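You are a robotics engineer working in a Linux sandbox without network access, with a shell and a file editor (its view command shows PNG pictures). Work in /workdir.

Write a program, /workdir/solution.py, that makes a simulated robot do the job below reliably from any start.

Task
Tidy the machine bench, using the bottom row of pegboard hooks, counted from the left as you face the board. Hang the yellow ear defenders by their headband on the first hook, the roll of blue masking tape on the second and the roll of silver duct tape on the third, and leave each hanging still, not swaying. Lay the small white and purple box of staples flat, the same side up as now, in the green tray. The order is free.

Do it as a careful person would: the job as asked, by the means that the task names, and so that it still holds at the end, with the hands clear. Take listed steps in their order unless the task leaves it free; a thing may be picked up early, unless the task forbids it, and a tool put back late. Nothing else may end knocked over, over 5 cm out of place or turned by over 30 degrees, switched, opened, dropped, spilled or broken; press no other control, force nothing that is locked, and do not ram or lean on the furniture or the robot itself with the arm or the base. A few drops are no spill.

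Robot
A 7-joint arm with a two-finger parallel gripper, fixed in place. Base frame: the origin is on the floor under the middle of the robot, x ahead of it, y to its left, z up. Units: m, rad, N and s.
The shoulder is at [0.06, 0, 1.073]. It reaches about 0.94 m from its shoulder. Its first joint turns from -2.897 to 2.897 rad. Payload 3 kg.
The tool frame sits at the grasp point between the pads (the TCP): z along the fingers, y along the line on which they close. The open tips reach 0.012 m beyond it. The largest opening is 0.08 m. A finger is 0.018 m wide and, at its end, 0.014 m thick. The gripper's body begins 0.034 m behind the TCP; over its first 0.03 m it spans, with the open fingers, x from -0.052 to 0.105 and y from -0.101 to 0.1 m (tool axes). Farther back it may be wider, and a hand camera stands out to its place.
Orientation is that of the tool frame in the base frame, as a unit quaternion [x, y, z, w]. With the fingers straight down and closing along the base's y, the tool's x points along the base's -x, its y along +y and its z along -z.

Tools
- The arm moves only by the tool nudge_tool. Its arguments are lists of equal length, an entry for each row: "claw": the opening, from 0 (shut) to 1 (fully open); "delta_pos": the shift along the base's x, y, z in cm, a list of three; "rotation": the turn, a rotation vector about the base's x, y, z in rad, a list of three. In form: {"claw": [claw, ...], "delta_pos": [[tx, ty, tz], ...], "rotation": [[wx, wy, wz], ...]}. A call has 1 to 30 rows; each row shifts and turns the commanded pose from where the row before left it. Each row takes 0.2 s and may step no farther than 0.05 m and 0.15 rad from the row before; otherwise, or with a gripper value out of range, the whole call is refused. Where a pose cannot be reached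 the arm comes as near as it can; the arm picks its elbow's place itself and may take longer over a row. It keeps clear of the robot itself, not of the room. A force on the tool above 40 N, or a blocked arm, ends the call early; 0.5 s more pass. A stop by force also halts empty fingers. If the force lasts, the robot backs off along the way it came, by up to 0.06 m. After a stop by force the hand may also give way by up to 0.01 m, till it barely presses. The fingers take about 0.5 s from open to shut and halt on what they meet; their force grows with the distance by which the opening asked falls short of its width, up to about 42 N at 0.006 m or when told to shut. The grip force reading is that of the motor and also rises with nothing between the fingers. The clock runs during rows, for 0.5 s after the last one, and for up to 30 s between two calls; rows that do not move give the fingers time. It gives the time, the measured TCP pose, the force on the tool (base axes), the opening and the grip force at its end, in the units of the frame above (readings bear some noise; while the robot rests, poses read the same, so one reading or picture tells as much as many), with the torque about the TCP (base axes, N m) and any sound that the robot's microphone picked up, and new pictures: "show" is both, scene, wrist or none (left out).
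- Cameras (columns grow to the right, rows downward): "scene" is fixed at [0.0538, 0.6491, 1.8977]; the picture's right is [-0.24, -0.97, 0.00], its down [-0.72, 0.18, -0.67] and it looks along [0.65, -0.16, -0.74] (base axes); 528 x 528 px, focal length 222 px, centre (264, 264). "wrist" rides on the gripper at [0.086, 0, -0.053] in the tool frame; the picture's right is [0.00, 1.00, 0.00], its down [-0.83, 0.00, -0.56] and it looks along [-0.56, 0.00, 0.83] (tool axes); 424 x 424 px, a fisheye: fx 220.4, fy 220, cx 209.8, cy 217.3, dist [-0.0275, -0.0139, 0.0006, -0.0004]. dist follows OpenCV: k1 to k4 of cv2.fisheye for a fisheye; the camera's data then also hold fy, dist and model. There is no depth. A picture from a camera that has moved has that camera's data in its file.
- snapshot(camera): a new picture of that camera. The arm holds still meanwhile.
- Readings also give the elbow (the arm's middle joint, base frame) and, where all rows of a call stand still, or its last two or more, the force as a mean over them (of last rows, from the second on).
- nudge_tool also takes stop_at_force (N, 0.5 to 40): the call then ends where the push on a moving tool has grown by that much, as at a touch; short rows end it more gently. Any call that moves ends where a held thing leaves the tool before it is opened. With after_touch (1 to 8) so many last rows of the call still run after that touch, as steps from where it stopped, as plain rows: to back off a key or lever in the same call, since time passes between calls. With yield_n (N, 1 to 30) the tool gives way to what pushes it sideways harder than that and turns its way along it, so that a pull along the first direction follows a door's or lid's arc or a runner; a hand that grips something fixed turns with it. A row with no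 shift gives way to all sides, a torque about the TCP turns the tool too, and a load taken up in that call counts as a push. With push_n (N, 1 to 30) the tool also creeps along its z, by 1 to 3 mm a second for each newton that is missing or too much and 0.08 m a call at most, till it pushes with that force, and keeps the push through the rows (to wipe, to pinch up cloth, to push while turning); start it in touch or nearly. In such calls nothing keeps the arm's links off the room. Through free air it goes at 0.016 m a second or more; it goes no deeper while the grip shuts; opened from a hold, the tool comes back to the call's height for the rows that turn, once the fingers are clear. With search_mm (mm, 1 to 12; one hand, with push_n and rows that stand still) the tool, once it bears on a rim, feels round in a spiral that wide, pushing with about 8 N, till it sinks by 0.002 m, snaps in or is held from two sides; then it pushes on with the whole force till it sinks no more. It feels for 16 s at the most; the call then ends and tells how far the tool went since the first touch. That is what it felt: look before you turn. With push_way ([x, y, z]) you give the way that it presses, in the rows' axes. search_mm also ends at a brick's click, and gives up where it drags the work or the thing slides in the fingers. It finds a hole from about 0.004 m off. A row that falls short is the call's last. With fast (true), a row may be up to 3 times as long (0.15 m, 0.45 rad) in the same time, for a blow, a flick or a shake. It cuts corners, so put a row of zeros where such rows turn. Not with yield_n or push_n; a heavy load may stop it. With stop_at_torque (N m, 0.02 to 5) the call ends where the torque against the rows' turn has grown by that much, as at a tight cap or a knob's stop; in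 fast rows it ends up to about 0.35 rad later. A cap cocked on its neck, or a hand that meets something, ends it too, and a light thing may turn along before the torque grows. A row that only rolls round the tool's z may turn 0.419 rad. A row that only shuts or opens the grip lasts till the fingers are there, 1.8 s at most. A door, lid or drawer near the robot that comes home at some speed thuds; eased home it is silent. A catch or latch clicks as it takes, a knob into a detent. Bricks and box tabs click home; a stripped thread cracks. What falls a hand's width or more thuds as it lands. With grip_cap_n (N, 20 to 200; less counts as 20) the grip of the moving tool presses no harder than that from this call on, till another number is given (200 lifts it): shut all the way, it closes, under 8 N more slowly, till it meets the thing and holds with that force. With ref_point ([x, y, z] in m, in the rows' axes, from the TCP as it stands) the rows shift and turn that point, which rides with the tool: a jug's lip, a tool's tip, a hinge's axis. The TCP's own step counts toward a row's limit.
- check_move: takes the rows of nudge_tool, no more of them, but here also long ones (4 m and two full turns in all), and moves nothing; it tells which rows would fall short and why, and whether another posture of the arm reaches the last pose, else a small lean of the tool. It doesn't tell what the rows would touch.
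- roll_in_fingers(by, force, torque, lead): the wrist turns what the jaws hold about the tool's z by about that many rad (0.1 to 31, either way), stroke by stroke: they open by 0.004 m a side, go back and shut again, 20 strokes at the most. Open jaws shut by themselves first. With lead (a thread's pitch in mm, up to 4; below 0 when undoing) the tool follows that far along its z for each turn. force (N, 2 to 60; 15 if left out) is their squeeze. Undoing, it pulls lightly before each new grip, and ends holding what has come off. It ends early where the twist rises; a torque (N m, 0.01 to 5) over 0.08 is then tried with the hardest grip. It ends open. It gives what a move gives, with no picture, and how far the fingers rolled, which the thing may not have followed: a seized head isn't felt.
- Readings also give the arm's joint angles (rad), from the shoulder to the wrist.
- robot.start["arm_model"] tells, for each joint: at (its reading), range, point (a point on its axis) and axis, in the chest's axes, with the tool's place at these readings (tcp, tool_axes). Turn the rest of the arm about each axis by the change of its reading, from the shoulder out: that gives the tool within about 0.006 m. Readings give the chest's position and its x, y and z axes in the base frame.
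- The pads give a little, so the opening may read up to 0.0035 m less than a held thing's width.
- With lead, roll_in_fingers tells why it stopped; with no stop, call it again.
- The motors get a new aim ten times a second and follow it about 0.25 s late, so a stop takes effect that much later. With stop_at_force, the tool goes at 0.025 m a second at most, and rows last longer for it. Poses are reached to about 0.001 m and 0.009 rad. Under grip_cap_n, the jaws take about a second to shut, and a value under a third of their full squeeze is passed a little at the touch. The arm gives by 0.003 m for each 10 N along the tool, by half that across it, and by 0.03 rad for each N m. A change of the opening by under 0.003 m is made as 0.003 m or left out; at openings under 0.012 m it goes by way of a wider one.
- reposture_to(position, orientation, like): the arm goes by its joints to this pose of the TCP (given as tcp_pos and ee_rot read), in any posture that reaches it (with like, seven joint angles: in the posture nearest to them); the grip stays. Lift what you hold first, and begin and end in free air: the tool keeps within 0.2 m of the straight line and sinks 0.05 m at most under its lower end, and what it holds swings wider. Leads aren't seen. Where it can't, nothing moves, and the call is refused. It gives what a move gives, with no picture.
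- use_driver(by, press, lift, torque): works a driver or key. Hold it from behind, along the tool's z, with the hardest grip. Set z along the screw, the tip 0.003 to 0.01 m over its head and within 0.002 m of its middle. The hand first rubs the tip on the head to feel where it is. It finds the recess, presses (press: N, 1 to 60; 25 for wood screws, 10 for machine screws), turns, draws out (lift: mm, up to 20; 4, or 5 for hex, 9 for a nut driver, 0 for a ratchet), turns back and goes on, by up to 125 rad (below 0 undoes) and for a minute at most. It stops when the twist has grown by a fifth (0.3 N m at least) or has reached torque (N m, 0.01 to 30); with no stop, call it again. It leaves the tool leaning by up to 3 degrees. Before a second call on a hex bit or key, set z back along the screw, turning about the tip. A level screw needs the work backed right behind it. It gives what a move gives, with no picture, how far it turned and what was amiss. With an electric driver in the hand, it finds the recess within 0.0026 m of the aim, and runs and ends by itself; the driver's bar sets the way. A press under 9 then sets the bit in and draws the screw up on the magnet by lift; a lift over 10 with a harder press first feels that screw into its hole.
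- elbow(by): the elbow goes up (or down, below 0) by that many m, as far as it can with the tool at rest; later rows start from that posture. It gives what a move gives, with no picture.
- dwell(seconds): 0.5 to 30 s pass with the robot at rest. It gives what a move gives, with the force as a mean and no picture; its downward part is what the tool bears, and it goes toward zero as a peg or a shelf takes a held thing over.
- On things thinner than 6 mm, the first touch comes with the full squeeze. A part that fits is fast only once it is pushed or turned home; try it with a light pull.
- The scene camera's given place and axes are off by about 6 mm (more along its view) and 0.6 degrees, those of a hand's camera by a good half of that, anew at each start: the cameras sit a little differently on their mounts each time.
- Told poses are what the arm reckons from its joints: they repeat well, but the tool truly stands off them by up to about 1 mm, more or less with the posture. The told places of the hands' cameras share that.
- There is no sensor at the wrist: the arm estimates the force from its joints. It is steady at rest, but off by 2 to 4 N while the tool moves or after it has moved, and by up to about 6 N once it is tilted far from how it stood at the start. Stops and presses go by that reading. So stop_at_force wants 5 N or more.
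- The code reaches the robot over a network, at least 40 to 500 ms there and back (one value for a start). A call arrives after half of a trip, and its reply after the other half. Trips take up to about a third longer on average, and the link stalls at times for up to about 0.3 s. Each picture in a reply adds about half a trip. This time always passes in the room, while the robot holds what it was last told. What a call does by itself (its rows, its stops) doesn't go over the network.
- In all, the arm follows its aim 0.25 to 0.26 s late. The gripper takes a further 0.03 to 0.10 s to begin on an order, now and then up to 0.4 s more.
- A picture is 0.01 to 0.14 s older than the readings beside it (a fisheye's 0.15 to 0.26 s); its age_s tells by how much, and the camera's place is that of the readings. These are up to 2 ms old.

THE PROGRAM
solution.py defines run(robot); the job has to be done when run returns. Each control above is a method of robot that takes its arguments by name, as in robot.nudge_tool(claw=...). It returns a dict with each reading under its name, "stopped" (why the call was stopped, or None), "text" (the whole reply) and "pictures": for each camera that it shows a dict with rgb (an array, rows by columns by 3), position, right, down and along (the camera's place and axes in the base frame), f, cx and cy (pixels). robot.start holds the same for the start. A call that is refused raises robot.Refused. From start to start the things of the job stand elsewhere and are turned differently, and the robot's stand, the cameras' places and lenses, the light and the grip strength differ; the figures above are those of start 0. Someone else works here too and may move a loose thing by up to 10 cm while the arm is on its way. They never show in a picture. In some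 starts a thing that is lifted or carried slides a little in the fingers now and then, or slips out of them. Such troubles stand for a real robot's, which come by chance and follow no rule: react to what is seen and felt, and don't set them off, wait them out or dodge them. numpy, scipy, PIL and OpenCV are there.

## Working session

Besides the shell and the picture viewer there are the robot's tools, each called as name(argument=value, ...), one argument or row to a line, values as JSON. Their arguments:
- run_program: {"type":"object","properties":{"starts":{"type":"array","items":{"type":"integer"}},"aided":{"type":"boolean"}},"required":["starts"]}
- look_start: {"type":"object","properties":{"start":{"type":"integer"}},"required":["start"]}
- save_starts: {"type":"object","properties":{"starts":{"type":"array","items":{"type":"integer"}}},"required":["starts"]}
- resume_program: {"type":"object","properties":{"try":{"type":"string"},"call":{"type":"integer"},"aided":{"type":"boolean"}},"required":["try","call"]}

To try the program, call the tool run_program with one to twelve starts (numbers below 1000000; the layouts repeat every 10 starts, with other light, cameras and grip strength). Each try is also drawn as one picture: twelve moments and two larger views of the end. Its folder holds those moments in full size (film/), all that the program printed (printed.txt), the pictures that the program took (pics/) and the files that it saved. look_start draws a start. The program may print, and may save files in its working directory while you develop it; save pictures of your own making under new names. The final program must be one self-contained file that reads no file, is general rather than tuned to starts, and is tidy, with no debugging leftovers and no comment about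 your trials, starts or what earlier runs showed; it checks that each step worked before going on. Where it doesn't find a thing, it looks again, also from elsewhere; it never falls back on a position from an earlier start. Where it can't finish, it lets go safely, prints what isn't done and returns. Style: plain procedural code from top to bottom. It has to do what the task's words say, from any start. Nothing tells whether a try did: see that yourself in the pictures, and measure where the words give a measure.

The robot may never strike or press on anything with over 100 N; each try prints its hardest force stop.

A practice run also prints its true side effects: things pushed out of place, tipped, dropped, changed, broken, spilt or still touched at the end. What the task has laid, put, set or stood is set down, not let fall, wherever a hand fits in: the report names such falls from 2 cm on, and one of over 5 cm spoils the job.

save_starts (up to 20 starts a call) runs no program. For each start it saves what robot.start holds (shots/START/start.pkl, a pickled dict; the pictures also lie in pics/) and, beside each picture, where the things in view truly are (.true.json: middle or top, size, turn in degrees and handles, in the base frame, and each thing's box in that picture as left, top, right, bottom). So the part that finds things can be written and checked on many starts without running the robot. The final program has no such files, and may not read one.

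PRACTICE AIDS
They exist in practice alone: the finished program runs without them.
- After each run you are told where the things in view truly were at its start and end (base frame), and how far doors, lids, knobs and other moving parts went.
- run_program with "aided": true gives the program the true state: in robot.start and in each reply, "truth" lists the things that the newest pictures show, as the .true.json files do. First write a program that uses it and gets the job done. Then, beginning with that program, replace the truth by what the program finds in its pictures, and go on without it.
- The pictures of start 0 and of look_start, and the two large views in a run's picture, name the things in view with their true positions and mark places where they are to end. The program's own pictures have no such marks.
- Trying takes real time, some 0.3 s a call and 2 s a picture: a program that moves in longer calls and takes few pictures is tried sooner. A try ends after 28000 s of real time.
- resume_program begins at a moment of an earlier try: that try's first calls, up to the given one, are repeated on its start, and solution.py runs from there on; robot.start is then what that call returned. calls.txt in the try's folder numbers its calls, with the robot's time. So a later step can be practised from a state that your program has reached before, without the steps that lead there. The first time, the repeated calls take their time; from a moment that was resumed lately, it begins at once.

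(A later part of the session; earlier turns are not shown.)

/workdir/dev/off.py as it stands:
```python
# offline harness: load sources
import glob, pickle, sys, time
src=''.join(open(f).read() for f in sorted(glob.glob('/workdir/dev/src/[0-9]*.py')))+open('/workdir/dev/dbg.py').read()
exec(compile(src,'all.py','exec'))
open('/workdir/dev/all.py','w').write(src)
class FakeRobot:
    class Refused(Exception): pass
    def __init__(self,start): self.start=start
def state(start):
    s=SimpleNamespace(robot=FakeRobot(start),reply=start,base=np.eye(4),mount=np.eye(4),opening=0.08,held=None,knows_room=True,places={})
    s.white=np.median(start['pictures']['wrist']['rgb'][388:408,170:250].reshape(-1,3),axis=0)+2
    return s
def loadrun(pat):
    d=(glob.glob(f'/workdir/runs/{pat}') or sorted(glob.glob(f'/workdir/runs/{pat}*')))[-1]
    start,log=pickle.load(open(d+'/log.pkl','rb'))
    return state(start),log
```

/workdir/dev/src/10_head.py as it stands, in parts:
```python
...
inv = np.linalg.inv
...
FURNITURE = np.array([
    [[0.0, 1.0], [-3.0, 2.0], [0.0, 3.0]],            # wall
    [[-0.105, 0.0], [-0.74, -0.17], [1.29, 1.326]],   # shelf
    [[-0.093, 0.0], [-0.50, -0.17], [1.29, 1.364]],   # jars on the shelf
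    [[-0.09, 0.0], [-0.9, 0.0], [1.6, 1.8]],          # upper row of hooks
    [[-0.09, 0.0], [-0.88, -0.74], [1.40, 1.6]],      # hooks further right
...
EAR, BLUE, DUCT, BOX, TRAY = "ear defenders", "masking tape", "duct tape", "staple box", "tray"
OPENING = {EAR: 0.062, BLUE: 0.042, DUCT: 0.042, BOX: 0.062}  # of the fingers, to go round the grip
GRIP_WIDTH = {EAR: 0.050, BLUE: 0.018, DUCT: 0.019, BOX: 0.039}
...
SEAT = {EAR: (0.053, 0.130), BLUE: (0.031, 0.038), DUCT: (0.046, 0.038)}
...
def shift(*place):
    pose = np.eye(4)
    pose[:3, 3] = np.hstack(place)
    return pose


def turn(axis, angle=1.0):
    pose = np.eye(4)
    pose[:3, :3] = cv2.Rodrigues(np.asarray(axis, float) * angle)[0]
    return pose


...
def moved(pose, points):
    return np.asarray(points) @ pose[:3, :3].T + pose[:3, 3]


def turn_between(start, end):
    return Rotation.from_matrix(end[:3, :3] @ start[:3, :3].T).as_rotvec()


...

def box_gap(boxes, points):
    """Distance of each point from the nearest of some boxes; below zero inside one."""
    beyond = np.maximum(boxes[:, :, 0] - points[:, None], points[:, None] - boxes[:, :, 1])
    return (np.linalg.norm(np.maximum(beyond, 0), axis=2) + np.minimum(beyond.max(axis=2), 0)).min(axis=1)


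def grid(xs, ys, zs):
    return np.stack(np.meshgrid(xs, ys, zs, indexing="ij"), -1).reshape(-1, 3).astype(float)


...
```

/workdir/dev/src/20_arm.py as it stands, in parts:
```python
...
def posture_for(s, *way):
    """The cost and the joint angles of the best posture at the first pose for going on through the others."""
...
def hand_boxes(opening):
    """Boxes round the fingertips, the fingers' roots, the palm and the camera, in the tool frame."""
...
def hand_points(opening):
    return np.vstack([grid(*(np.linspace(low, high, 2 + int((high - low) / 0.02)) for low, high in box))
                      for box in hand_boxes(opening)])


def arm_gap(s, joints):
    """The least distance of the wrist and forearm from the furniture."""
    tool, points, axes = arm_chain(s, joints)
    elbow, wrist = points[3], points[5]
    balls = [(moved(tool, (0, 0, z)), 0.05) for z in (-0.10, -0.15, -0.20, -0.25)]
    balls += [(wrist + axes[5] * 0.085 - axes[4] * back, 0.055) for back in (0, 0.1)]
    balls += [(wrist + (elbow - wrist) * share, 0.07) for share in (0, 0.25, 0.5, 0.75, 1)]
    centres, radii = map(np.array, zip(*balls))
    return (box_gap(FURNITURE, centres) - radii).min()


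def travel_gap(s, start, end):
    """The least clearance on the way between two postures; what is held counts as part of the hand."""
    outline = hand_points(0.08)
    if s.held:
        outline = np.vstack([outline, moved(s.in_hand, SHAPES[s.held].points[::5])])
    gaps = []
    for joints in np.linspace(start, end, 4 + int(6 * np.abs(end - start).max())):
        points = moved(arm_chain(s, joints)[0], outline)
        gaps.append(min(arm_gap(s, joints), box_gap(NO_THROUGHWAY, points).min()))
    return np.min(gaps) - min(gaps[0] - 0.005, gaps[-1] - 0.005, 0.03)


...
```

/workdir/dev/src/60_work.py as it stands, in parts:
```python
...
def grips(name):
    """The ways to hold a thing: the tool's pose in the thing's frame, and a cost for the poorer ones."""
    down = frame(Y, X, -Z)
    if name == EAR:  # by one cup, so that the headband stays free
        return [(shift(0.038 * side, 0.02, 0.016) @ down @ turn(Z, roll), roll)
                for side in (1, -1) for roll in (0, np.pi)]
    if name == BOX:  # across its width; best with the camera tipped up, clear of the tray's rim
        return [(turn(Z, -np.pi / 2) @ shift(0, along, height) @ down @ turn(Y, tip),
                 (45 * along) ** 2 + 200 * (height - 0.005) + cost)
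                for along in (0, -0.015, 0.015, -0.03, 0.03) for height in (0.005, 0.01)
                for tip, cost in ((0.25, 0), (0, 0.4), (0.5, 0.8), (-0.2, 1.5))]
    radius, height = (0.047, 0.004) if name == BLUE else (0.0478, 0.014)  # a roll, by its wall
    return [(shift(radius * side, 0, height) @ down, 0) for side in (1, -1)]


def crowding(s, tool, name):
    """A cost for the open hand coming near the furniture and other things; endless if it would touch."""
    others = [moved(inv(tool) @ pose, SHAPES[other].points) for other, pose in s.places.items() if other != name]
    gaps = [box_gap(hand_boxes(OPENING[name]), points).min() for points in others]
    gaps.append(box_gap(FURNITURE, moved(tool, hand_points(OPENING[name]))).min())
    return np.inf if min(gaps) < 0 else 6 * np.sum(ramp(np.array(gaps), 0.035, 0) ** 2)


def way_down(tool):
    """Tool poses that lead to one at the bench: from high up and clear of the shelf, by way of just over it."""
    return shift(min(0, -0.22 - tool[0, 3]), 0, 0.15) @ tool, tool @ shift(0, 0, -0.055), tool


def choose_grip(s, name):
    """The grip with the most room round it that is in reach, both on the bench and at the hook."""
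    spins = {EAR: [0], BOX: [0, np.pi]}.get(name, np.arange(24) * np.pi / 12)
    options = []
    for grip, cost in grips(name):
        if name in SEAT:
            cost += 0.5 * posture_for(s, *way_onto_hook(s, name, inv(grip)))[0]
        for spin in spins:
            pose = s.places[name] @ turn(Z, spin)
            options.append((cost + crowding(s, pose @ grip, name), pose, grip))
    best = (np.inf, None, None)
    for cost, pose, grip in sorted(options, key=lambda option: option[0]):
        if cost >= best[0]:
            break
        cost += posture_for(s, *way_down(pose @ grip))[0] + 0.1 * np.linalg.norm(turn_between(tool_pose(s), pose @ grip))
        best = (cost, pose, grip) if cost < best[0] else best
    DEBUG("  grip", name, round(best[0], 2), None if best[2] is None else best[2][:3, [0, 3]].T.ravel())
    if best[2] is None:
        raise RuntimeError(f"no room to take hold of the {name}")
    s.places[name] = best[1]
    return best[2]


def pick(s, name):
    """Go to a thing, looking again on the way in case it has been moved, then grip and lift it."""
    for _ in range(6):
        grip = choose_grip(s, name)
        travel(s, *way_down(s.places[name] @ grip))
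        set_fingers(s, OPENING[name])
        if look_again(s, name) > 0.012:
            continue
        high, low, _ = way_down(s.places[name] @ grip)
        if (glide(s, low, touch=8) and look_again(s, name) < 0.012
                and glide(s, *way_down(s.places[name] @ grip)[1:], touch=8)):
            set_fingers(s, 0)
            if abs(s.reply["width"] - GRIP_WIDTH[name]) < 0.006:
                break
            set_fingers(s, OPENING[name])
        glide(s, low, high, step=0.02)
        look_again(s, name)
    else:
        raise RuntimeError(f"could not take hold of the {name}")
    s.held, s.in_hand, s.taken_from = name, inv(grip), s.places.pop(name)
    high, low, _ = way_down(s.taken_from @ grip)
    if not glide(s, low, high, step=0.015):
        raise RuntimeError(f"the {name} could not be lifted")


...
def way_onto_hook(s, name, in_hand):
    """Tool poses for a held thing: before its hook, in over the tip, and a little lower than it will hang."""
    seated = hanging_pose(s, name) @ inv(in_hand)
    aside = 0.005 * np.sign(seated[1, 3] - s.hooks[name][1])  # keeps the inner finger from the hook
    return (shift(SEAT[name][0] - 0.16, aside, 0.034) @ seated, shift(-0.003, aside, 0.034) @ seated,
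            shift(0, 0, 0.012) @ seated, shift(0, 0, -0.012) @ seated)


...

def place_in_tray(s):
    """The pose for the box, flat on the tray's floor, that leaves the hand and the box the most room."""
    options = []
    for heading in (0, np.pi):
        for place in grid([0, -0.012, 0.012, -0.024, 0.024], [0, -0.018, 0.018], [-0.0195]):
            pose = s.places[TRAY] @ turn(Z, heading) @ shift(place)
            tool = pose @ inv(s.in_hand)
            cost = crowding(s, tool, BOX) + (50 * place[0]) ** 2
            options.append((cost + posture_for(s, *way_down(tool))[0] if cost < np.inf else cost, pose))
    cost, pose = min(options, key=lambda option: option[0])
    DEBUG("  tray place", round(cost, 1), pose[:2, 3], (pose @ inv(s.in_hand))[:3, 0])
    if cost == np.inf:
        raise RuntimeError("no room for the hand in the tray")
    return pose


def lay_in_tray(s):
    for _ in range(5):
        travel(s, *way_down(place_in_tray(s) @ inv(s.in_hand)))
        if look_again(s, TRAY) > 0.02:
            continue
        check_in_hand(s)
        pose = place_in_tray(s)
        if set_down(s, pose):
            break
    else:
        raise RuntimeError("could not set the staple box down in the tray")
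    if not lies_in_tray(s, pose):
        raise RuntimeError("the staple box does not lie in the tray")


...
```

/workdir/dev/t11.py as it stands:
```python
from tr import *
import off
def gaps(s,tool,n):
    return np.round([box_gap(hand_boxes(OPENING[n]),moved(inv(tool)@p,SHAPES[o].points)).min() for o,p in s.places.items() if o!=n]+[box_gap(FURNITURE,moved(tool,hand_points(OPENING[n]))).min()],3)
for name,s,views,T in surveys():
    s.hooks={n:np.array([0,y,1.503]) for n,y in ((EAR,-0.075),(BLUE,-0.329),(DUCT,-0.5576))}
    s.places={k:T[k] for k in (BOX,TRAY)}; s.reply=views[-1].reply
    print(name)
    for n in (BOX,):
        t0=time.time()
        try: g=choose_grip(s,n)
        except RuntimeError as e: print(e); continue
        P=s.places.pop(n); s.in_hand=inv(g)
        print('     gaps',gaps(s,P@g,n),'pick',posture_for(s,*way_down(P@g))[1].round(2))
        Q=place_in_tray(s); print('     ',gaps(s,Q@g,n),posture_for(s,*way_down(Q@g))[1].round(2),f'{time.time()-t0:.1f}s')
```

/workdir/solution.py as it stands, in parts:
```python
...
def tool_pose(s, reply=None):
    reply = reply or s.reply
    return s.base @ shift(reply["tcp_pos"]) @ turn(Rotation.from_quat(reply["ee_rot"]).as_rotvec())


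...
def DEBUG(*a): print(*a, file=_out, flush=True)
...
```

```bash
cd /workdir/dev; python3 - <<'EOF'
p='src/10_head.py'; t=open(p).read()
t=t.replace("BOX: 0.062}","BOX: 0.055}")
open(p,'w').write(t)
p='src/60_work.py'; t=open(p).read()
t=t.replace("(45 * along) ** 2 + 200 * (height - 0.005) + cost)","(45 * along) ** 2 + 200 * (height - 0.005) + cost + 2 * (along > 0 >= tip))")
t=t.replace("((0.25, 0), (0, 0.4), (0.5, 0.8), (-0.2, 1.5))","((0.17, 0), (0.33, 0.3), (0, 0.4), (0.5, 0.8), (-0.2, 1.5))")
a=t.index("def choose_grip(");b=t.index("def pick(")
t=t[:a]+'''def cheapest(s, options):
    """Of some (cost, thing's pose, grip), the best pose and grip with the arm's posture counted in."""
    best = (np.inf, None, None)
    for cost, pose, grip in sorted(options, key=lambda option: option[0]):
        if cost >= best[0]:
            break
        twist = np.linalg.norm(turn_between(tool_pose(s), pose @ grip))
        cost += posture_for(s, *way_down(pose @ grip))[0] + 0.1 * twist
        best = (cost, pose, grip) if cost < best[0] else best
    if best[0] == np.inf:
        raise RuntimeError("there is no room for the hand")
    DEBUG("  cheapest", round(best[0], 2), "grip", best[2][:3, 3], "tool x", (best[1] @ best[2])[:3, 0], "at", (best[1] @ best[2])[:3, 3])
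    return best[1:]


def choose_grip(s, name):
    """The grip with the most room round it that is in reach, both on the bench and at the hook."""
    spins = {EAR: [0], BOX: [0, np.pi]}.get(name, np.arange(24) * np.pi / 12)
    poses = [s.places[name] @ turn(Z, spin) for spin in spins]
    options = []
    for grip, cost in grips(name):
        if name in SEAT:
            cost += 0.5 * posture_for(s, *way_onto_hook(s, name, inv(grip)))[0]
        options += [(cost + crowding(s, pose @ grip, name), pose, grip) for pose in poses]
    s.places[name], grip = cheapest(s, options)
    return grip


'''+t[b:]
a=t.index("def place_in_tray(");b=t.index("def lay_in_tray(")
t=t[:a]+'''def place_in_tray(s):
    """The pose for the box, flat on the tray's floor, that leaves the hand and the box the most room."""
    grip, options = inv(s.in_hand), []
    for heading in (0, -0.3, 0.3, np.pi, np.pi - 0.3, np.pi + 0.3):
        for place in grid([0, -0.012, 0.012, -0.024, 0.024], [0, -0.018, 0.018], [-0.0195]):
            pose = s.places[TRAY] @ shift(place) @ turn(Z, heading)
            options.append((crowding(s, pose @ grip, BOX) + (50 * place[0]) ** 2, pose, grip))
    return cheapest(s, options)[0]


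'''+t[b:]
open(p,'w').write(t)
EOF
python3 t11.py; ./build.sh /dev/null; cat src/90_run.py >> ../solution.py; cat build.sh
```

```text
012_start0
  cheapest 3.37 grip [0.03  0.    0.005] tool x [0.0349 0.985  0.1692] at [-0.3847 -0.5763  0.897 ]
     gaps [0.019 0.065] pick [ 0.44 -0.17 -0.01  2.32  0.18  1.05  1.15]
  cheapest 8.6 grip [0.03  0.    0.005] tool x [-0.9856  0.0005  0.1692] at [-0.5057 -0.7947  0.9455]
      [0.005 0.007] [-0.01 -0.13  0.01  2.13 -0.12  1.26 -0.74] 1.3s
012_start15
  cheapest 0.54 grip [0.    0.    0.005] tool x [ 0.1376 -0.9759  0.1692] at [-0.2971 -0.3434  0.897 ]
     gaps [0.232 0.027] pick [ 1.    0.02 -0.    2.1  -0.2   1.03 -1.39]
  cheapest 6.33 grip [-0.    -0.     0.005] tool x [-0.9414 -0.2917  0.1692] at [-0.4744 -0.795   0.9455]
      [0.014 0.007] [ 0.04 -0.08  0.01  2.09 -0.15  1.23 -0.98] 1.6s
012_start17
  cheapest 1.79 grip [-0.015 -0.     0.005] tool x [-0.2056 -0.9639  0.1692] at [-0.2923 -0.1552  0.897 ]
     gaps [0.42 0.02] pick [ 1.29  0.27  0.02  1.75 -0.14  1.23 -0.79]
  cheapest 5.69 grip [-0.015 -0.     0.005] tool x [-0.9418 -0.2906  0.1692] at [-0.4725 -0.7908  0.9455]
      [0.016 0.007] [ 0.05 -0.09  0.01  2.09 -0.15  1.23 -0.97] 1.4s
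012_start18
  cheapest 6.52 grip [0.015 0.    0.005] tool x [-0.2716  0.9474  0.1692] at [-0.2537 -0.157   0.897 ]
     gaps [0.435 0.   ] pick [ 1.21  0.3  -0.03  1.74  0.2   1.09  1.6 ]
  cheapest 7.96 grip [0.015 0.    0.005] tool x [-0.9416 -0.2912  0.1692] at [-0.4776 -0.7999  0.9455]
      [0.012 0.007] [ 0.03 -0.08  0.01  2.09 -0.16  1.22 -0.99] 2.0s
012_start19
  cheapest 6.16 grip [-0.03  -0.     0.005] tool x [-0.0604  0.8755  0.4794] at [-0.2986 -0.2429  0.897 ]
     gaps [0.332 0.01 ] pick [ 0.35  0.06 -0.01  2.12  0.62  0.92  1.47]
  cheapest 10.25 grip [-0.03  -0.     0.005] tool x [-0.8386 -0.2586  0.4794] at [-0.4836 -0.786   0.9455]
      [0.005 0.006] [-0.58 -0.14  0.03  2.15 -0.37  1.48 -0.76] 1.0s
012_start2
  cheapest 0.17 grip [0.    0.    0.005] tool x [-0.5209  0.8367  0.1692] at [-0.4128 -0.5146  0.897 ]
     gaps [0.054 0.099] pick [ 0.67 -0.29 -0.01  2.43  0.15  1.11  0.82]
  cheapest 6.33 grip [-0.    -0.     0.005] tool x [-0.942  -0.2897  0.1692] at [-0.4748 -0.7949  0.9455]
      [0.014 0.007] [ 0.1  -0.18  0.02  2.2  -0.14  1.23 -0.91] 0.8s
012_start21
  cheapest 0.51 grip [0.    0.    0.005] tool x [-0.0868 -0.9818  0.1692] at [-0.3076 -0.3167  0.897 ]
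     gaps [0.257 0.027] pick [ 0.09  0.08  0.01  2.03 -0.19  1.07 -1.29]
  cheapest 6.34 grip [-0.    -0.     0.005] tool x [-0.9418 -0.2904  0.1692] at [-0.476  -0.7956  0.9455]
      [0.014 0.007] [-0.78  0.18 -0.03  1.76 -0.15  1.28 -1.06] 1.0s
012_start23
  cheapest 3.56 grip [-0.015 -0.     0.005] tool x [0.6216 0.6195 0.4794] at [-0.3131 -0.3389  0.897 ]
     gaps [0.219 0.023] pick [ 0.73 -0.17  0.21  2.44  0.66  0.54  2.  ]
  cheapest 7.4 grip [-0.015 -0.     0.005] tool x [-0.8388 -0.2579  0.4794] at [-0.4962 -0.8093  0.9455]
      [0.017 0.006] [ 0.09  0.01  0.02  1.99 -0.41  1.45 -0.86] 2.2s
#!/bin/bash
# dev build: sources + debug hooks + optional test driver
cd /workdir/dev
cat src/[0-8]*.py dbg.py ${1:-src/90_run.py} > ../solution.py
```

```bash
cd /workdir/dev; python3 - <<'EOF'
p='src/10_head.py'; t=open(p).read()
a=t.index("def box_gap(");b=t.index("def grid(")
t=t[:a]+'''def box_gaps(boxes, points):
    """For each box, the distance of the nearest point; below zero if one is inside it."""
    beyond = np.maximum(boxes[:, :, 0] - points[:, None], points[:, None] - boxes[:, :, 1])
    return np.linalg.norm(np.maximum(beyond, 0), axis=2) + np.minimum(beyond.max(axis=2), 0)


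'''.replace("For each box, the distance of the nearest point; below zero if one is inside it.","The distance of each point (rows) from each box (columns); below zero inside it.")+t[b:]
open(p,'w').write(t)
p='src/20_arm.py'; t=open(p).read()
t=t.replace("(box_gap(FURNITURE, centres) - radii)","(box_gaps(FURNITURE, centres) - radii[:, None])").replace("box_gap(NO","box_gaps(NO")
open(p,'w').write(t)
p='src/60_work.py'; t=open(p).read()
a=t.index("    gaps = [box_gap(");b=t.index("def way_down(")
t=t[:a]+'''    gaps = np.r_[[box_gaps(hand_boxes(OPENING[name]), points).min() for points in others],
                 box_gaps(FURNITURE, moved(tool, hand_points(OPENING[name]))).min(axis=0)]
    return np.inf if gaps.min() < 0 else np.sum(np.maximum(0.045 / (gaps + 0.003) - 1.2, 0))


'''+t[b:]
open(p,'w').write(t)
EOF
sed -i 's/box_gap(/box_gaps(/g' t11.py; python3 t11.py | grep -A4 'start18'; ./build.sh
```

```text
012_start18
  cheapest 11.62 grip [-0.03  -0.     0.005] tool x [ 0.2607 -0.9094  0.324 ] at [-0.2579 -0.1425  0.897 ]
     gaps [0.448 0.004] pick [ 1.34  0.37  0.    1.62 -0.34  1.26 -1.17]
  cheapest 6.93 grip [-0.03  -0.     0.005] tool x [0.9038 0.2795 0.324 ] at [-0.4919 -0.8223  0.9455]
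      [0.016 0.006] [-0.11 -0.16 -0.04  2.23  0.37  0.99  1.72] 1.9s
```

run_program(
  starts=[2],
  aided=true,
)

```text
start 2: the program ran to its end; ended at 288 s after 120 calls; force stops 0; side effects: none; picture: runs/013_start2/film.png
truly, at the start (base frame, m): ear defenders middle [0.516, 0.332, 0.921], turned 45.0 degrees; bottom left pegboard hook top [0.324, 0.845, 1.503], turned -45.0 degrees; masking tape middle [0.233, 0.378, 0.892], turned 72.0 degrees; bottom second pegboard hook top [0.516, 0.677, 1.502], turned -45.0 degrees; duct tape middle [0.301, 0.12, 0.904], turned -157.0 degrees; bottom third pegboard hook top [0.665, 0.504, 1.503], turned -45.0 degrees; staple box middle [0.378, 0.277, 0.892], turned -13.0 degrees; offcuts tray inside top [0.537, 0.014, 0.928], turned 135.0 degrees; borer feed lever middle [0.721, -0.062, 1.324], turned to -0.0 degrees (shut 0.0, open 60.0); borer quill middle [0.711, 0.046, 1.114], slid to -0.0 (shut 0.0, open 0.05); borer spindle middle [0.711, 0.046, 1.018], turned to 0.0 degrees (shut 0.0, open 360.0); offcuts tray middle [0.537, 0.014, 0.96], turned 135.0 degrees
truly, at the end (base frame, m): ear defenders middle [0.317, 0.843, 1.418], turned -52.0 degrees; bottom left pegboard hook top [0.324, 0.845, 1.503], turned -45.0 degrees; masking tape middle [0.518, 0.68, 1.463], turned 137.0 degrees; bottom second pegboard hook top [0.516, 0.677, 1.502], turned -45.0 degrees; duct tape middle [0.667, 0.506, 1.466], turned 134.0 degrees; bottom third pegboard hook top [0.665, 0.504, 1.503], turned -45.0 degrees; staple box middle [0.542, -0.006, 0.94], turned -117.0 degrees; offcuts tray inside top [0.537, 0.014, 0.928], turned 135.0 degrees; offcuts tray middle [0.537, 0.014, 0.96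], turned 135.0 degrees; borer quill middle [0.711, 0.046, 1.114], slid to -0.0 (shut 0.0, open 0.05); borer spindle middle [0.711, 0.046, 1.018], turned to 0.0 degrees (shut 0.0, open 360.0); borer feed lever middle [0.721, -0.062, 1.324], turned to -0.0 degrees (shut 0.0, open 60.0)
truly, parts that move: borer feed lever turns from 0 (shut) to 60 (open) degrees: -0 at the start, -0 to -0 on the way, -0 at the end; borer quill slides from 0 (shut) to 50 (open) mm: -0 at the start, -0 to -0 on the way, -0 at the end; borer spindle turns from 0 (shut) to 360 (open) degrees: 0 at the start, 0 to 0 on the way, 0 at the end; borer switch turns from -24 (shut) to 24 (open) degrees: -24 at the start, -24 to -24 on the way, -24 at the end; nailer contact tip slides from 0 (shut) to 6 (open) mm: -0 at the start, -0 to -0 on the way, -0 at the end; nailer trigger slides from 0 (shut) to 8 (open) mm: -0 at the start, -0 to -0 on the way, -0 at the end
not done: []
```

```bash
cd /workdir; cut -c1-230 runs/013_start2/debug.txt | grep -v 'locate.*\(True\)' | tail -n +28 | sed 's/reposture \[[^]]*\]/rep/' | cut -c1-190
```

```text
#22 t42 nudge pic [-0.2599 -0.5297  1.1701] q [0.78, 0.25, -0.08, 1.45, -0.0, 1.72, -0.08] F [0.2, 0.6, -0.6] w 0.08 
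  cheapest 0.53 grip [0.038 0.02  0.016] tool x [ 0.0123  0.98   -0.1987] at [-0.2392 -0.5967  0.9327]
#23 t49 rep [-0.2391 -0.5967  1.0823] q [0.7, 0.16, -0.05, 1.85, -0.21, 1.12, 1.54] F [0.0, -1.3, 0.6] w 0.08 
#24 t51 nudge [-0.2392 -0.5968  1.0822] q [0.7, 0.16, -0.05, 1.85, -0.21, 1.12, 1.54] F [0.1, -1.2, 0.5] w 0.062 
#25 t52 nudge pic [-0.2391 -0.5967  1.0822] q [0.7, 0.16, -0.05, 1.85, -0.21, 1.12, 1.54] F [0.1, -1.2, 0.5] w 0.062 
  locate ear defenders False [-0.276  -0.6167] -0.01 0.67
  locate duct tape False [-0.5881 -0.5652] 0.0 0.72
  locate masking tape False [-0.4447 -0.34  ] 0.0 -0.7
  locate staple box False [-0.4164 -0.5119] 2.12 0.84
  locate tray False [-0.489  -0.8151] 0.0 0.93
#26 t58 nudge [-0.2379 -0.583   0.9868] q [0.7, 0.25, -0.04, 1.97, -0.24, 0.91, 1.61] F [0.9, 0.2, 0.4] w 0.062 
#27 t58 nudge pic [-0.238 -0.583  0.987] q [0.7, 0.25, -0.04, 1.97, -0.24, 0.91, 1.61] F [0.8, 0.2, 0.3] w 0.062 
  locate ear defenders False [-0.276  -0.6175] -0.0 0.7
  locate duct tape False [-0.5881 -0.5652] 0.0 -0.7
  locate masking tape False [-0.4447 -0.34  ] 0.0 -0.7
  locate staple box False [-0.4186 -0.513 ] 2.16 0.61
  locate tray False [-0.4845 -0.8189] 0.06 0.92
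#28 t62 nudge [-0.238  -0.5942  1.0827] q [0.69, 0.15, -0.04, 1.85, -0.22, 1.12, 1.54] F [0.8, 0.0, 0.0] w 0.062 
#29 t63 nudge pic [-0.238  -0.5941  1.0824] q [0.69, 0.16, -0.04, 1.86, -0.22, 1.12, 1.55] F [0.7, 0.0, 0.1] w 0.062 
  locate ear defenders False [-0.2755 -0.6156] -3.13 0.62
  locate duct tape False [-0.5893 -0.5637] 0.0 0.7
  locate masking tape False [-0.4447 -0.34  ] 0.0 -0.7
  locate staple box False [-0.416  -0.5134] 2.13 0.85
  locate tray False [-0.486  -0.8155] 0.02 0.94
  cheapest 0.37 grip [0.038 0.02  0.016] tool x [ 0.0061  0.98   -0.1987] at [-0.2377 -0.5946  0.9327]
#30 t66 rep [-0.238  -0.5942  1.0823] q [0.69, 0.16, -0.04, 1.85, -0.21, 1.12, 1.54] F [1.2, 0.8, -0.1] w 0.062 
#31 t67 nudge [-0.238  -0.5942  1.0824] q [0.69, 0.16, -0.04, 1.85, -0.21, 1.12, 1.54] F [1.2, 0.8, -0.2] w 0.062 
#32 t68 nudge pic [-0.238  -0.5942  1.0824] q [0.69, 0.16, -0.04, 1.85, -0.21, 1.12, 1.54] F [1.2, 0.8, -0.2] w 0.062 
  locate ear defenders False [-0.2762 -0.6175] -0.01 0.69
  locate duct tape False [-0.5893 -0.5656] 0.0 0.73
  locate masking tape False [-0.4447 -0.34  ] 0.0 -0.7
  locate staple box False [-0.416  -0.5134] 2.11 0.83
  locate tray False [-0.4867 -0.8162] 0.02 0.93
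#33 t74 nudge [-0.2379 -0.5848  0.9869] q [0.69, 0.25, -0.03, 1.98, -0.24, 0.91, 1.6] F [1.0, -0.8, 1.0] w 0.062 
#34 t75 nudge pic [-0.238  -0.5847  0.9869] q [0.69, 0.25, -0.03, 1.98, -0.24, 0.91, 1.6] F [0.9, -0.8, 1.0] w 0.062 
  locate ear defenders False [-0.2762 -0.6175] -0.01 0.65
  locate duct tape False [-0.5893 -0.5656] 0.0 -0.7
  locate masking tape False [-0.4447 -0.34  ] 0.0 -0.7
  locate staple box False [-0.419 -0.513] 2.19 0.57
  locate tray False [-0.4875 -0.8177] 0.03 0.93
#35 t80 nudge [-0.2374 -0.5947  0.9326] q [0.69, 0.34, -0.04, 2.0, -0.27, 0.79, 1.64] F [0.8, -0.5, 3.1] w 0.0619 
#36 t81 nudge [-0.238  -0.5948  0.9328] q [0.68, 0.33, -0.04, 2.01, -0.27, 0.78, 1.64] F [0.8, -0.4, 0.4] w 0.0508 
#37 t84 nudge [-0.2379 -0.5949  1.0826] q [0.68, 0.16, -0.02, 1.85, -0.22, 1.12, 1.54] F [0.1, -0.3, -3.2] w 0.0508 
#38 t88 rep [-0.3397 -0.4583  1.4521] q [0.96, -0.55, 0.02, 2.05, -0.89, 0.83, 0.0] F [-0.7, -2.5, -2.9] w 0.0508 
#39 t91 rep [-0.1757 -0.1178  1.4274] q [1.38, 0.2, -0.04, 1.4, -1.63, 0.55, -1.49] F [-0.6, -3.6, -1.5] w 0.0508 
#40 t92 nudge pic [-0.1757 -0.1179  1.4269] q [1.37, 0.2, -0.04, 1.41, -1.63, 0.55, -1.5] F [-0.7, -3.7, -1.2] w 0.0508 
  in hand ear defenders [0.65 0.69] shift [-0.0005 -0.002   0.0005] turn [ 0.0083 -0.0583 -0.0003]
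#41 t94 nudge [-0.1744 -0.116   1.4276] q [1.36, 0.21, -0.02, 1.38, -1.49, 0.55, -1.62] F [0.0, -2.5, -1.6] w 0.0508 
#42 t100 nudge [-0.0671 -0.1109  1.406 ] q [1.26, 0.64, 0.01, 0.84, -1.3, 0.49, -1.86] F [-1.5, -4.9, 0.8] w 0.0508 
#43 t102 nudge [-0.0673 -0.1112  1.397 ] q [1.27, 0.62, -0.01, 0.88, -1.33, 0.49, -1.8] F [-1.0, -3.7, 0.3] w 0.0508 stopped in row 7: the force on the tool changed by as much as was asked; 
  seated [ 0.0001 -0.0001  0.0038]
#44 t103 nudge [-0.067  -0.1103  1.3967] q [1.26, 0.63, -0.0, 0.88, -1.32, 0.49, -1.83] F [-1.5, -2.8, 1.0] w 0.0647 
#45 t106 nudge [-0.1168 -0.1113  1.3992] q [1.33, 0.4, -0.04, 1.19, -1.46, 0.5, -1.65] F [-1.5, -2.5, 0.4] w 0.0647 
#46 t107 nudge [-0.2197 -0.1106  1.3996] q [1.42, 0.09, -0.02, 1.6, -1.62, 0.61, -1.47] F [-0.6, -2.9, 0.6] w 0.0647 
#47 t108 nudge pic [-0.2197 -0.1104  1.3998] q [1.42, 0.09, -0.02, 1.59, -1.62, 0.61, -1.48] F [-0.7, -3.2, 0.7] w 0.0647 
  hanging ear defenders 0.7 [-0.     0.004  0.002] [ 0.0656  0.0833 -0.136 ]
#48 t110 nudge pic [-0.2197 -0.1104  1.3998] q [1.42, 0.09, -0.02, 1.59, -1.62, 0.61, -1.48] F [-0.7, -3.2, 0.7] w 0.0647 
  hanging ear defenders 0.68 [-0.     0.004  0.002] [ 0.0656  0.0833 -0.136 ]
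#49 t111 nudge pic [-0.2197 -0.1104  1.3998] q [1.42, 0.09, -0.02, 1.59, -1.62, 0.61, -1.48] F [-0.6, -3.3, 0.7] w 0.0647 
  hanging ear defenders 0.7 [-0.     0.004  0.002] [ 0.0678  0.0501 -0.1349]
DONE ear defenders
  cheapest 2.75 grip [0.0478 0.     0.014 ] tool x [0. 1. 0.] at [-0.5415 -0.5656  0.918 ]
#50 t119 rep [-0.542  -0.5657  1.0674] q [0.47, -0.8, 0.04, 2.78, 0.04, 1.16, 1.27] F [2.3, -1.1, -0.8] w 0.0647 
#51 t120 nudge [-0.5418 -0.5656  1.0675] q [0.47, -0.8, 0.04, 2.78, 0.04, 1.16, 1.27] F [2.3, -1.2, -0.8] w 0.0418 
#52 t122 nudge pic [-0.5418 -0.5656  1.0675] q [0.47, -0.8, 0.04, 2.78, 0.04, 1.16, 1.27] F [2.3, -1.1, -0.8] w 0.0418 
  locate duct tape False [-0.5795 -0.5712] 0.0 0.91
  locate masking tape False [-0.4436 -0.3411] 0.0 0.92
  locate staple box False [-0.4122 -0.5145] 2.14 0.97
  locate tray False [-0.483 -0.817] 0.02 0.97
#53 t127 nudge [-0.5317 -0.5714  0.9738] q [0.46, -0.6, 0.06, 2.92, 0.05, 0.83, 1.26] F [-0.3, -0.7, 0.1] w 0.0418 
#54 t128 nudge pic [-0.5319 -0.5714  0.9737] q [0.46, -0.61, 0.06, 2.92, 0.05, 0.83, 1.26] F [-0.4, -0.7, 0.0] w 0.0418 
  locate duct tape False [-0.5791 -0.5712] 0.0 0.88
  locate masking tape False [-0.4436 -0.3411] 0.0 -0.7
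  locate staple box False [-0.4115 -0.5145] 2.13 0.96
  locate tray False [-0.4777 -0.8234] 0.02 0.93
#55 t131 nudge [-0.5314 -0.5711  0.9176] q [0.45, -0.44, 0.08, 2.98, 0.05, 0.6, 1.26] F [0.2, -1.3, 0.2] w 0.0418 
#56 t133 nudge [-0.5314 -0.571   0.9177] q [0.44, -0.44, 0.09, 2.98, 0.05, 0.6, 1.26] F [-1.0, -1.7, 2.3] w 0.0193 
#57 t136 nudge [-0.5309 -0.5713  1.0683] q [0.45, -0.75, 0.05, 2.75, 0.04, 1.15, 1.25] F [0.7, -0.3, -3.4] w 0.0193 
#58 t139 rep [-0.3944 -0.6131  1.3546] q [0.46, -0.55, 0.02, 2.05, 0.06, 1.15, 1.24] F [1.4, -1.9, -1.8] w 0.0193 
reposture refused
#59 t143 nudge [-0.3545 -0.6223  1.4388] q [0.72, -0.56, -0.13, 2.04, -0.32, 0.76, -0.03] F [0.9, -3.0, -2.7] w 0.0193 
reposture refused
#60 t148 nudge [-0.3402 -0.5828  1.529 ] q [0.96, -0.57, -0.27, 2.01, -0.8, 0.42, -1.23] F [0.4, -2.9, -3.0] w 0.0193 
#61 t151 rep [-0.3585 -0.5007  1.5982] q [0.63, -0.55, -0.02, 2.04, -0.7, -0.1, -2.79] F [0.3, -2.1, -2.2] w 0.0193 
reposture refused
#62 t154 nudge [-0.2128 -0.4579  1.473 ] q [0.21, -0.23, 0.44, 1.9, -0.83, -0.08, -2.68] F [-0.6, -3.1, -1.9] w 0.0193 
reposture refused
#63 t156 nudge [-0.1394 -0.506   1.4007] q [0.12, 0.02, 0.58, 1.85, -0.35, -0.12, -3.1] F [0.6, -4.1, -1.7] w 0.0193 
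reposture refused
#64 t159 nudge [-0.1732 -0.6095  1.499 ] q [-0.99, 0.3, 1.74, 1.75, -0.19, -0.12, -3.26] F [-0.9, -4.0, -2.1] w 0.0193 
#65 t160 nudge pic [-0.1734 -0.609   1.4988] q [-0.99, 0.3, 1.74, 1.75, -0.19, -0.12, -3.26] F [-0.4, -4.7, -2.4] w 0.0193 
  in hand duct tape [0.73 0.8 ] shift [ 0.     -0.0015 -0.001 ] turn [ 0.1167 -0.0083  0.0006]
#66 t161 nudge [-0.1738 -0.608   1.5055] q [-0.99, 0.3, 1.74, 1.72, -0.25, -0.08, -3.31] F [-1.4, -3.1, -2.1] w 0.0193 
#67 t167 nudge [-0.0595 -0.6046  1.4834] q [0.03, 0.47, 0.8, 1.26, -0.36, -0.02, -3.22] F [-0.8, -4.0, -0.9] w 0.0193 
#68 t169 nudge [-0.0607 -0.6037  1.4735] q [0.02, 0.46, 0.79, 1.3, -0.37, -0.05, -3.2] F [-1.4, -3.9, -0.6] w 0.0193 stopped in row 6: the force on the tool changed by as much as was asked; 
  seated [-0.0003 -0.0003  0.0023]
#69 t171 nudge [-0.0603 -0.6039  1.4736] q [0.0, 0.47, 0.82, 1.3, -0.37, -0.05, -3.22] F [-1.4, -4.4, 0.3] w 0.0334 
#70 t173 nudge [-0.1097 -0.6044  1.4738] q [-0.34, 0.34, 1.1, 1.55, -0.36, -0.13, -3.21] F [-1.3, -2.9, 1.5] w 0.0334 
#71 t175 nudge [-0.2201 -0.6046  1.4735] q [-1.44, 0.34, 2.09, 1.94, -0.53, -0.19, -3.02] F [-1.4, -3.5, 1.2] w 0.0334 
#72 t176 nudge pic [-0.2201 -0.6043  1.4737] q [-1.43, 0.34, 2.09, 1.94, -0.53, -0.19, -3.03] F [-1.5, -3.4, 1.3] w 0.0334 
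  hanging duct tape 0.88 [-0.0015  0.      0.002 ] [0. 0. 0.]
#73 t177 nudge pic [-0.22   -0.6042  1.4737] q [-1.43, 0.34, 2.09, 1.94, -0.53, -0.19, -3.03] F [-1.4, -3.4, 1.4] w 0.0334 
  hanging duct tape 0.89 [-0.0015  0.      0.002 ] [0. 0. 0.]
#74 t179 nudge pic [-0.22   -0.6042  1.4737] q [-1.43, 0.34, 2.09, 1.94, -0.53, -0.19, -3.03] F [-1.5, -3.5, 1.4] w 0.0334 
  hanging duct tape 0.89 [-0.0015  0.      0.002 ] [0. 0. 0.]
DONE duct tape
  cheapest 0.46 grip [-0.047  0.     0.004] tool x [-0. -1.  0.] at [-0.3966 -0.3411  0.8965]
#75 t186 rep [-0.3732 -0.5367  1.6168] q [0.54, -0.55, -0.02, 2.03, -0.68, -0.19, -2.89] F [0.5, -3.2, -0.1] w 0.0334 
#76 t189 rep [-0.3971 -0.341   1.0468] q [1.03, -0.23, 0.07, 2.39, 0.02, 0.98, -1.27] F [1.9, 0.4, 0.2] w 0.0334 
#77 t191 nudge [-0.3969 -0.3409  1.0467] q [1.03, -0.23, 0.07, 2.39, 0.02, 0.98, -1.27] F [1.6, 0.6, 0.3] w 0.0422 
#78 t192 nudge pic [-0.3969 -0.3409  1.0467] q [1.03, -0.23, 0.07, 2.39, 0.02, 0.98, -1.27] F [1.5, 0.5, 0.2] w 0.0422 
  locate masking tape False [-0.4451 -0.3396] 3.14 0.91
  locate staple box False [-0.416  -0.5152] 2.12 0.93
  locate tray False [-0.4777 -0.8234] 0.02 -0.7
#79 t197 nudge [-0.3979 -0.3398  0.9511] q [1.02, -0.08, 0.09, 2.5, 0.01, 0.71, -1.25] F [1.4, -1.1, 0.3] w 0.0422 
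#80 t198 nudge pic [-0.3979 -0.3398  0.9512] q [1.02, -0.08, 0.09, 2.5, 0.01, 0.71, -1.25] F [1.3, -1.1, 0.1] w 0.0422 
  locate masking tape False [-0.4455 -0.3392] 3.14 0.93
  locate staple box False [-0.416  -0.5152] 2.14 0.76
  locate tray False [-0.4777 -0.8234] 0.02 -0.7
#81 t201 nudge [-0.3984 -0.3391  0.897 ] q [1.01, 0.05, 0.09, 2.53, -0.01, 0.56, -1.24] F [1.1, -0.3, -0.2] w 0.0422 
#82 t203 nudge [-0.3985 -0.3391  0.8971] q [1.01, 0.05, 0.09, 2.53, -0.01, 0.56, -1.24] F [0.8, -0.6, 0.1] w 0.0184 
#83 t206 nudge [-0.3986 -0.3396  1.0467] q [1.0, -0.24, 0.11, 2.4, 0.03, 0.98, -1.27] F [1.0, -0.4, -1.5] w 0.0184 
#84 t210 rep [-0.1635 -0.2771  1.4987] q [0.91, 0.06, 0.14, 1.47, -1.42, 0.26, -1.74] F [0.7, -2.7, -1.3] w 0.0184 
#85 t211 nudge pic [-0.1638 -0.277   1.4989] q [0.91, 0.06, 0.14, 1.47, -1.41, 0.27, -1.74] F [0.7, -2.8, -1.4] w 0.0184 
  in hand masking tape [0.9  0.91] shift [0. 0. 0.] turn [0.2249 0.0175 0.0066]
#86 t213 nudge [-0.1632 -0.2785  1.4888] q [0.91, 0.05, 0.14, 1.49, -1.53, 0.26, -1.85] F [-0.1, -3.9, -0.2] w 0.0184 
#87 t220 nudge [-0.0361 -0.2821  1.4666] q [0.89, 0.55, 0.18, 0.91, -1.3, 0.27, -2.19] F [0.0, -3.3, -1.7] w 0.0184 
#88 t222 nudge [-0.0349 -0.2838  1.4554] q [0.9, 0.53, 0.16, 0.94, -1.34, 0.26, -2.12] F [-0.4, -5.1, 0.2] w 0.0184 stopped in row 7: the force on the tool changed by as much as was asked; t
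  seated [-0.0004 -0.0006  0.0012]
#89 t223 nudge [-0.0348 -0.2834  1.4554] q [0.9, 0.54, 0.16, 0.94, -1.34, 0.26, -2.13] F [-0.5, -4.3, 1.1] w 0.0324 
#90 t226 nudge [-0.0845 -0.2826  1.4544] q [0.93, 0.31, 0.09, 1.23, -1.54, 0.23, -1.87] F [-1.0, -1.7, 0.4] w 0.0324 
#91 t228 nudge [-0.2192 -0.2836  1.4544] q [0.96, -0.14, 0.1, 1.74, -1.74, 0.28, -1.61] F [-0.3, -3.7, 0.0] w 0.0324 
#92 t230 nudge pic [-0.2197 -0.2824  1.4543] q [0.96, -0.14, 0.1, 1.74, -1.74, 0.28, -1.61] F [-0.2, -3.4, 0.0] w 0.0324 
  hanging masking tape 0.86 [ 0.001  0.    -0.001] [0. 0. 0.]
#93 t231 nudge pic [-0.2197 -0.2824  1.4544] q [0.96, -0.14, 0.1, 1.74, -1.74, 0.28, -1.61] F [-0.2, -3.4, 0.0] w 0.0324 
  hanging masking tape 0.86 [ 0.0015  0.     -0.001 ] [0. 0. 0.]
#94 t232 nudge pic [-0.2197 -0.2824  1.4544] q [0.96, -0.14, 0.1, 1.74, -1.74, 0.28, -1.61] F [-0.2, -3.3, 0.0] w 0.0324 
  hanging masking tape 0.86 [ 0.0015  0.     -0.001 ] [0. 0. 0.]
DONE masking tape
  cheapest 0.29 grip [0.    0.    0.005] tool x [-0.5348  0.8278  0.1692] at [-0.416  -0.5152  0.8975]
#95 t238 rep [-0.4157 -0.5151  1.0476] q [0.67, -0.3, -0.0, 2.44, 0.14, 1.11, 0.81] F [1.1, -0.5, -0.7] w 0.0324 
#96 t239 nudge [-0.4157 -0.5152  1.0476] q [0.67, -0.3, -0.0, 2.44, 0.14, 1.11, 0.81] F [0.9, -0.5, -0.8] w 0.0554 
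#97 t240 nudge pic [-0.4157 -0.5152  1.0476] q [0.67, -0.3, -0.0, 2.44, 0.14, 1.11, 0.81] F [0.9, -0.4, -0.7] w 0.0554 
  locate staple box False [-0.413  -0.5149] 2.13 0.97
  locate tray False [-0.4841 -0.8181] 0.02 0.89
#98 t245 nudge [-0.4083 -0.5231  0.9514] q [0.66, -0.12, -0.0, 2.52, 0.18, 0.86, 0.75] F [0.9, 0.3, 0.6] w 0.0554 
#99 t246 nudge pic [-0.4082 -0.523   0.9516] q [0.66, -0.12, -0.0, 2.52, 0.18, 0.85, 0.75] F [0.8, 0.2, 0.8] w 0.0554 
  locate staple box False [-0.413  -0.5145] 2.13 0.96
  locate tray False [-0.5201 -0.8417] 0.07 0.96
#100 t250 nudge [-0.413  -0.5143  0.8978] q [0.67, -0.01, 0.01, 2.57, 0.22, 0.7, 0.73] F [1.3, 0.1, -0.4] w 0.0554 
#101 t252 nudge [-0.4129 -0.5145  0.8977] q [0.67, -0.01, 0.01, 2.58, 0.21, 0.69, 0.74] F [0.4, 0.3, 0.3] w 0.0398 
#102 t254 nudge [-0.413  -0.5147  1.0475] q [0.64, -0.29, 0.02, 2.43, 0.16, 1.12, 0.8] F [1.2, -1.0, -1.8] w 0.0398 
  cheapest 5.19 grip [-0.    -0.     0.005] tool x [-0.9193 -0.3553  0.1692] at [-0.5094 -0.823   0.9455]
#103 t259 rep [-0.523  -0.811   1.3475] q [0.05, -0.55, -0.01, 2.05, -0.16, 1.2, -1.05] F [1.8, 0.0, -2.2] w 0.0398 
#104 t261 rep [-0.5094 -0.8235  1.0953] q [0.05, -0.21, -0.02, 2.23, -0.17, 1.2, -1.05] F [0.9, 0.6, -1.8] w 0.0398 
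#105 t262 nudge pic [-0.5098 -0.8235  1.0952] q [0.05, -0.21, -0.01, 2.23, -0.17, 1.2, -1.05] F [1.1, 0.7, -2.3] w 0.0398 
  locate tray False [-0.4867 -0.8125] -0.0 0.69
  cheapest 5.43 grip [-0.    -0.     0.005] tool x [-0.9416 -0.2913  0.1692] at [-0.4747 -0.7945  0.9455]
#106 t264 rep [-0.4745 -0.7947  1.096 ] q [0.09, -0.18, 0.04, 2.19, -0.14, 1.23, -0.91] F [0.6, -0.7, -2.6] w 0.0398 
#107 t265 nudge pic [-0.4746 -0.7947  1.0956] q [0.09, -0.18, 0.04, 2.2, -0.14, 1.23, -0.91] F [0.6, -0.7, -2.5] w 0.0398 
  locate tray False [-0.4864 -0.8129] -0.0 0.78
#108 t266 nudge pic [-0.4746 -0.7947  1.0956] q [0.09, -0.18, 0.04, 2.2, -0.14, 1.23, -0.91] F [0.5, -0.7, -2.5] w 0.0398 
  in hand staple box [0.89 0.93] shift [0. 0. 0.] turn [-0.1333 -0.025  -0.0006]
  cheapest 11.39 grip [0.0001 0.0007 0.005 ] tool x [0.9375 0.3132 0.1518] at [-0.4985 -0.8302  0.9455]
#109 t274 nudge [-0.4998 -0.8293  1.0957] q [1.3, -0.88, -1.12, 2.34, -0.84, 1.16, -3.64] F [0.8, 0.1, -1.8] w 0.0398 
#110 t280 nudge [-0.498  -0.8308  0.9575] q [1.44, -0.89, -1.48, 2.46, -1.12, 0.91, -3.53] F [1.5, -0.3, -0.3] w 0.0398 
#111 t282 nudge [-0.4985 -0.8302  0.9486] q [1.46, -0.89, -1.51, 2.47, -1.13, 0.89, -3.53] F [0.1, -1.3, 1.1] w 0.0398 stopped in row 5: the force on the tool changed by as much as was asked
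  set down True [-0.      0.      0.0031]
#112 t284 nudge [-0.4985 -0.8302  0.9486] q [1.46, -0.89, -1.51, 2.47, -1.13, 0.89, -3.53] F [0.0, -1.0, 1.0] w 0.0558 
#113 t287 nudge [-0.4979 -0.8305  1.0954] q [1.35, -0.95, -1.14, 2.33, -0.9, 1.22, -3.6] F [0.6, 0.2, -1.1] w 0.0558 
#114 t288 nudge pic [-0.498  -0.8306  1.095 ] q [1.35, -0.95, -1.14, 2.33, -0.9, 1.22, -3.6] F [0.4, 0.3, -1.1] w 0.0558 
  locate staple box False [-0.4991 -0.8309] 0.3 0.94
DONE staple box
```

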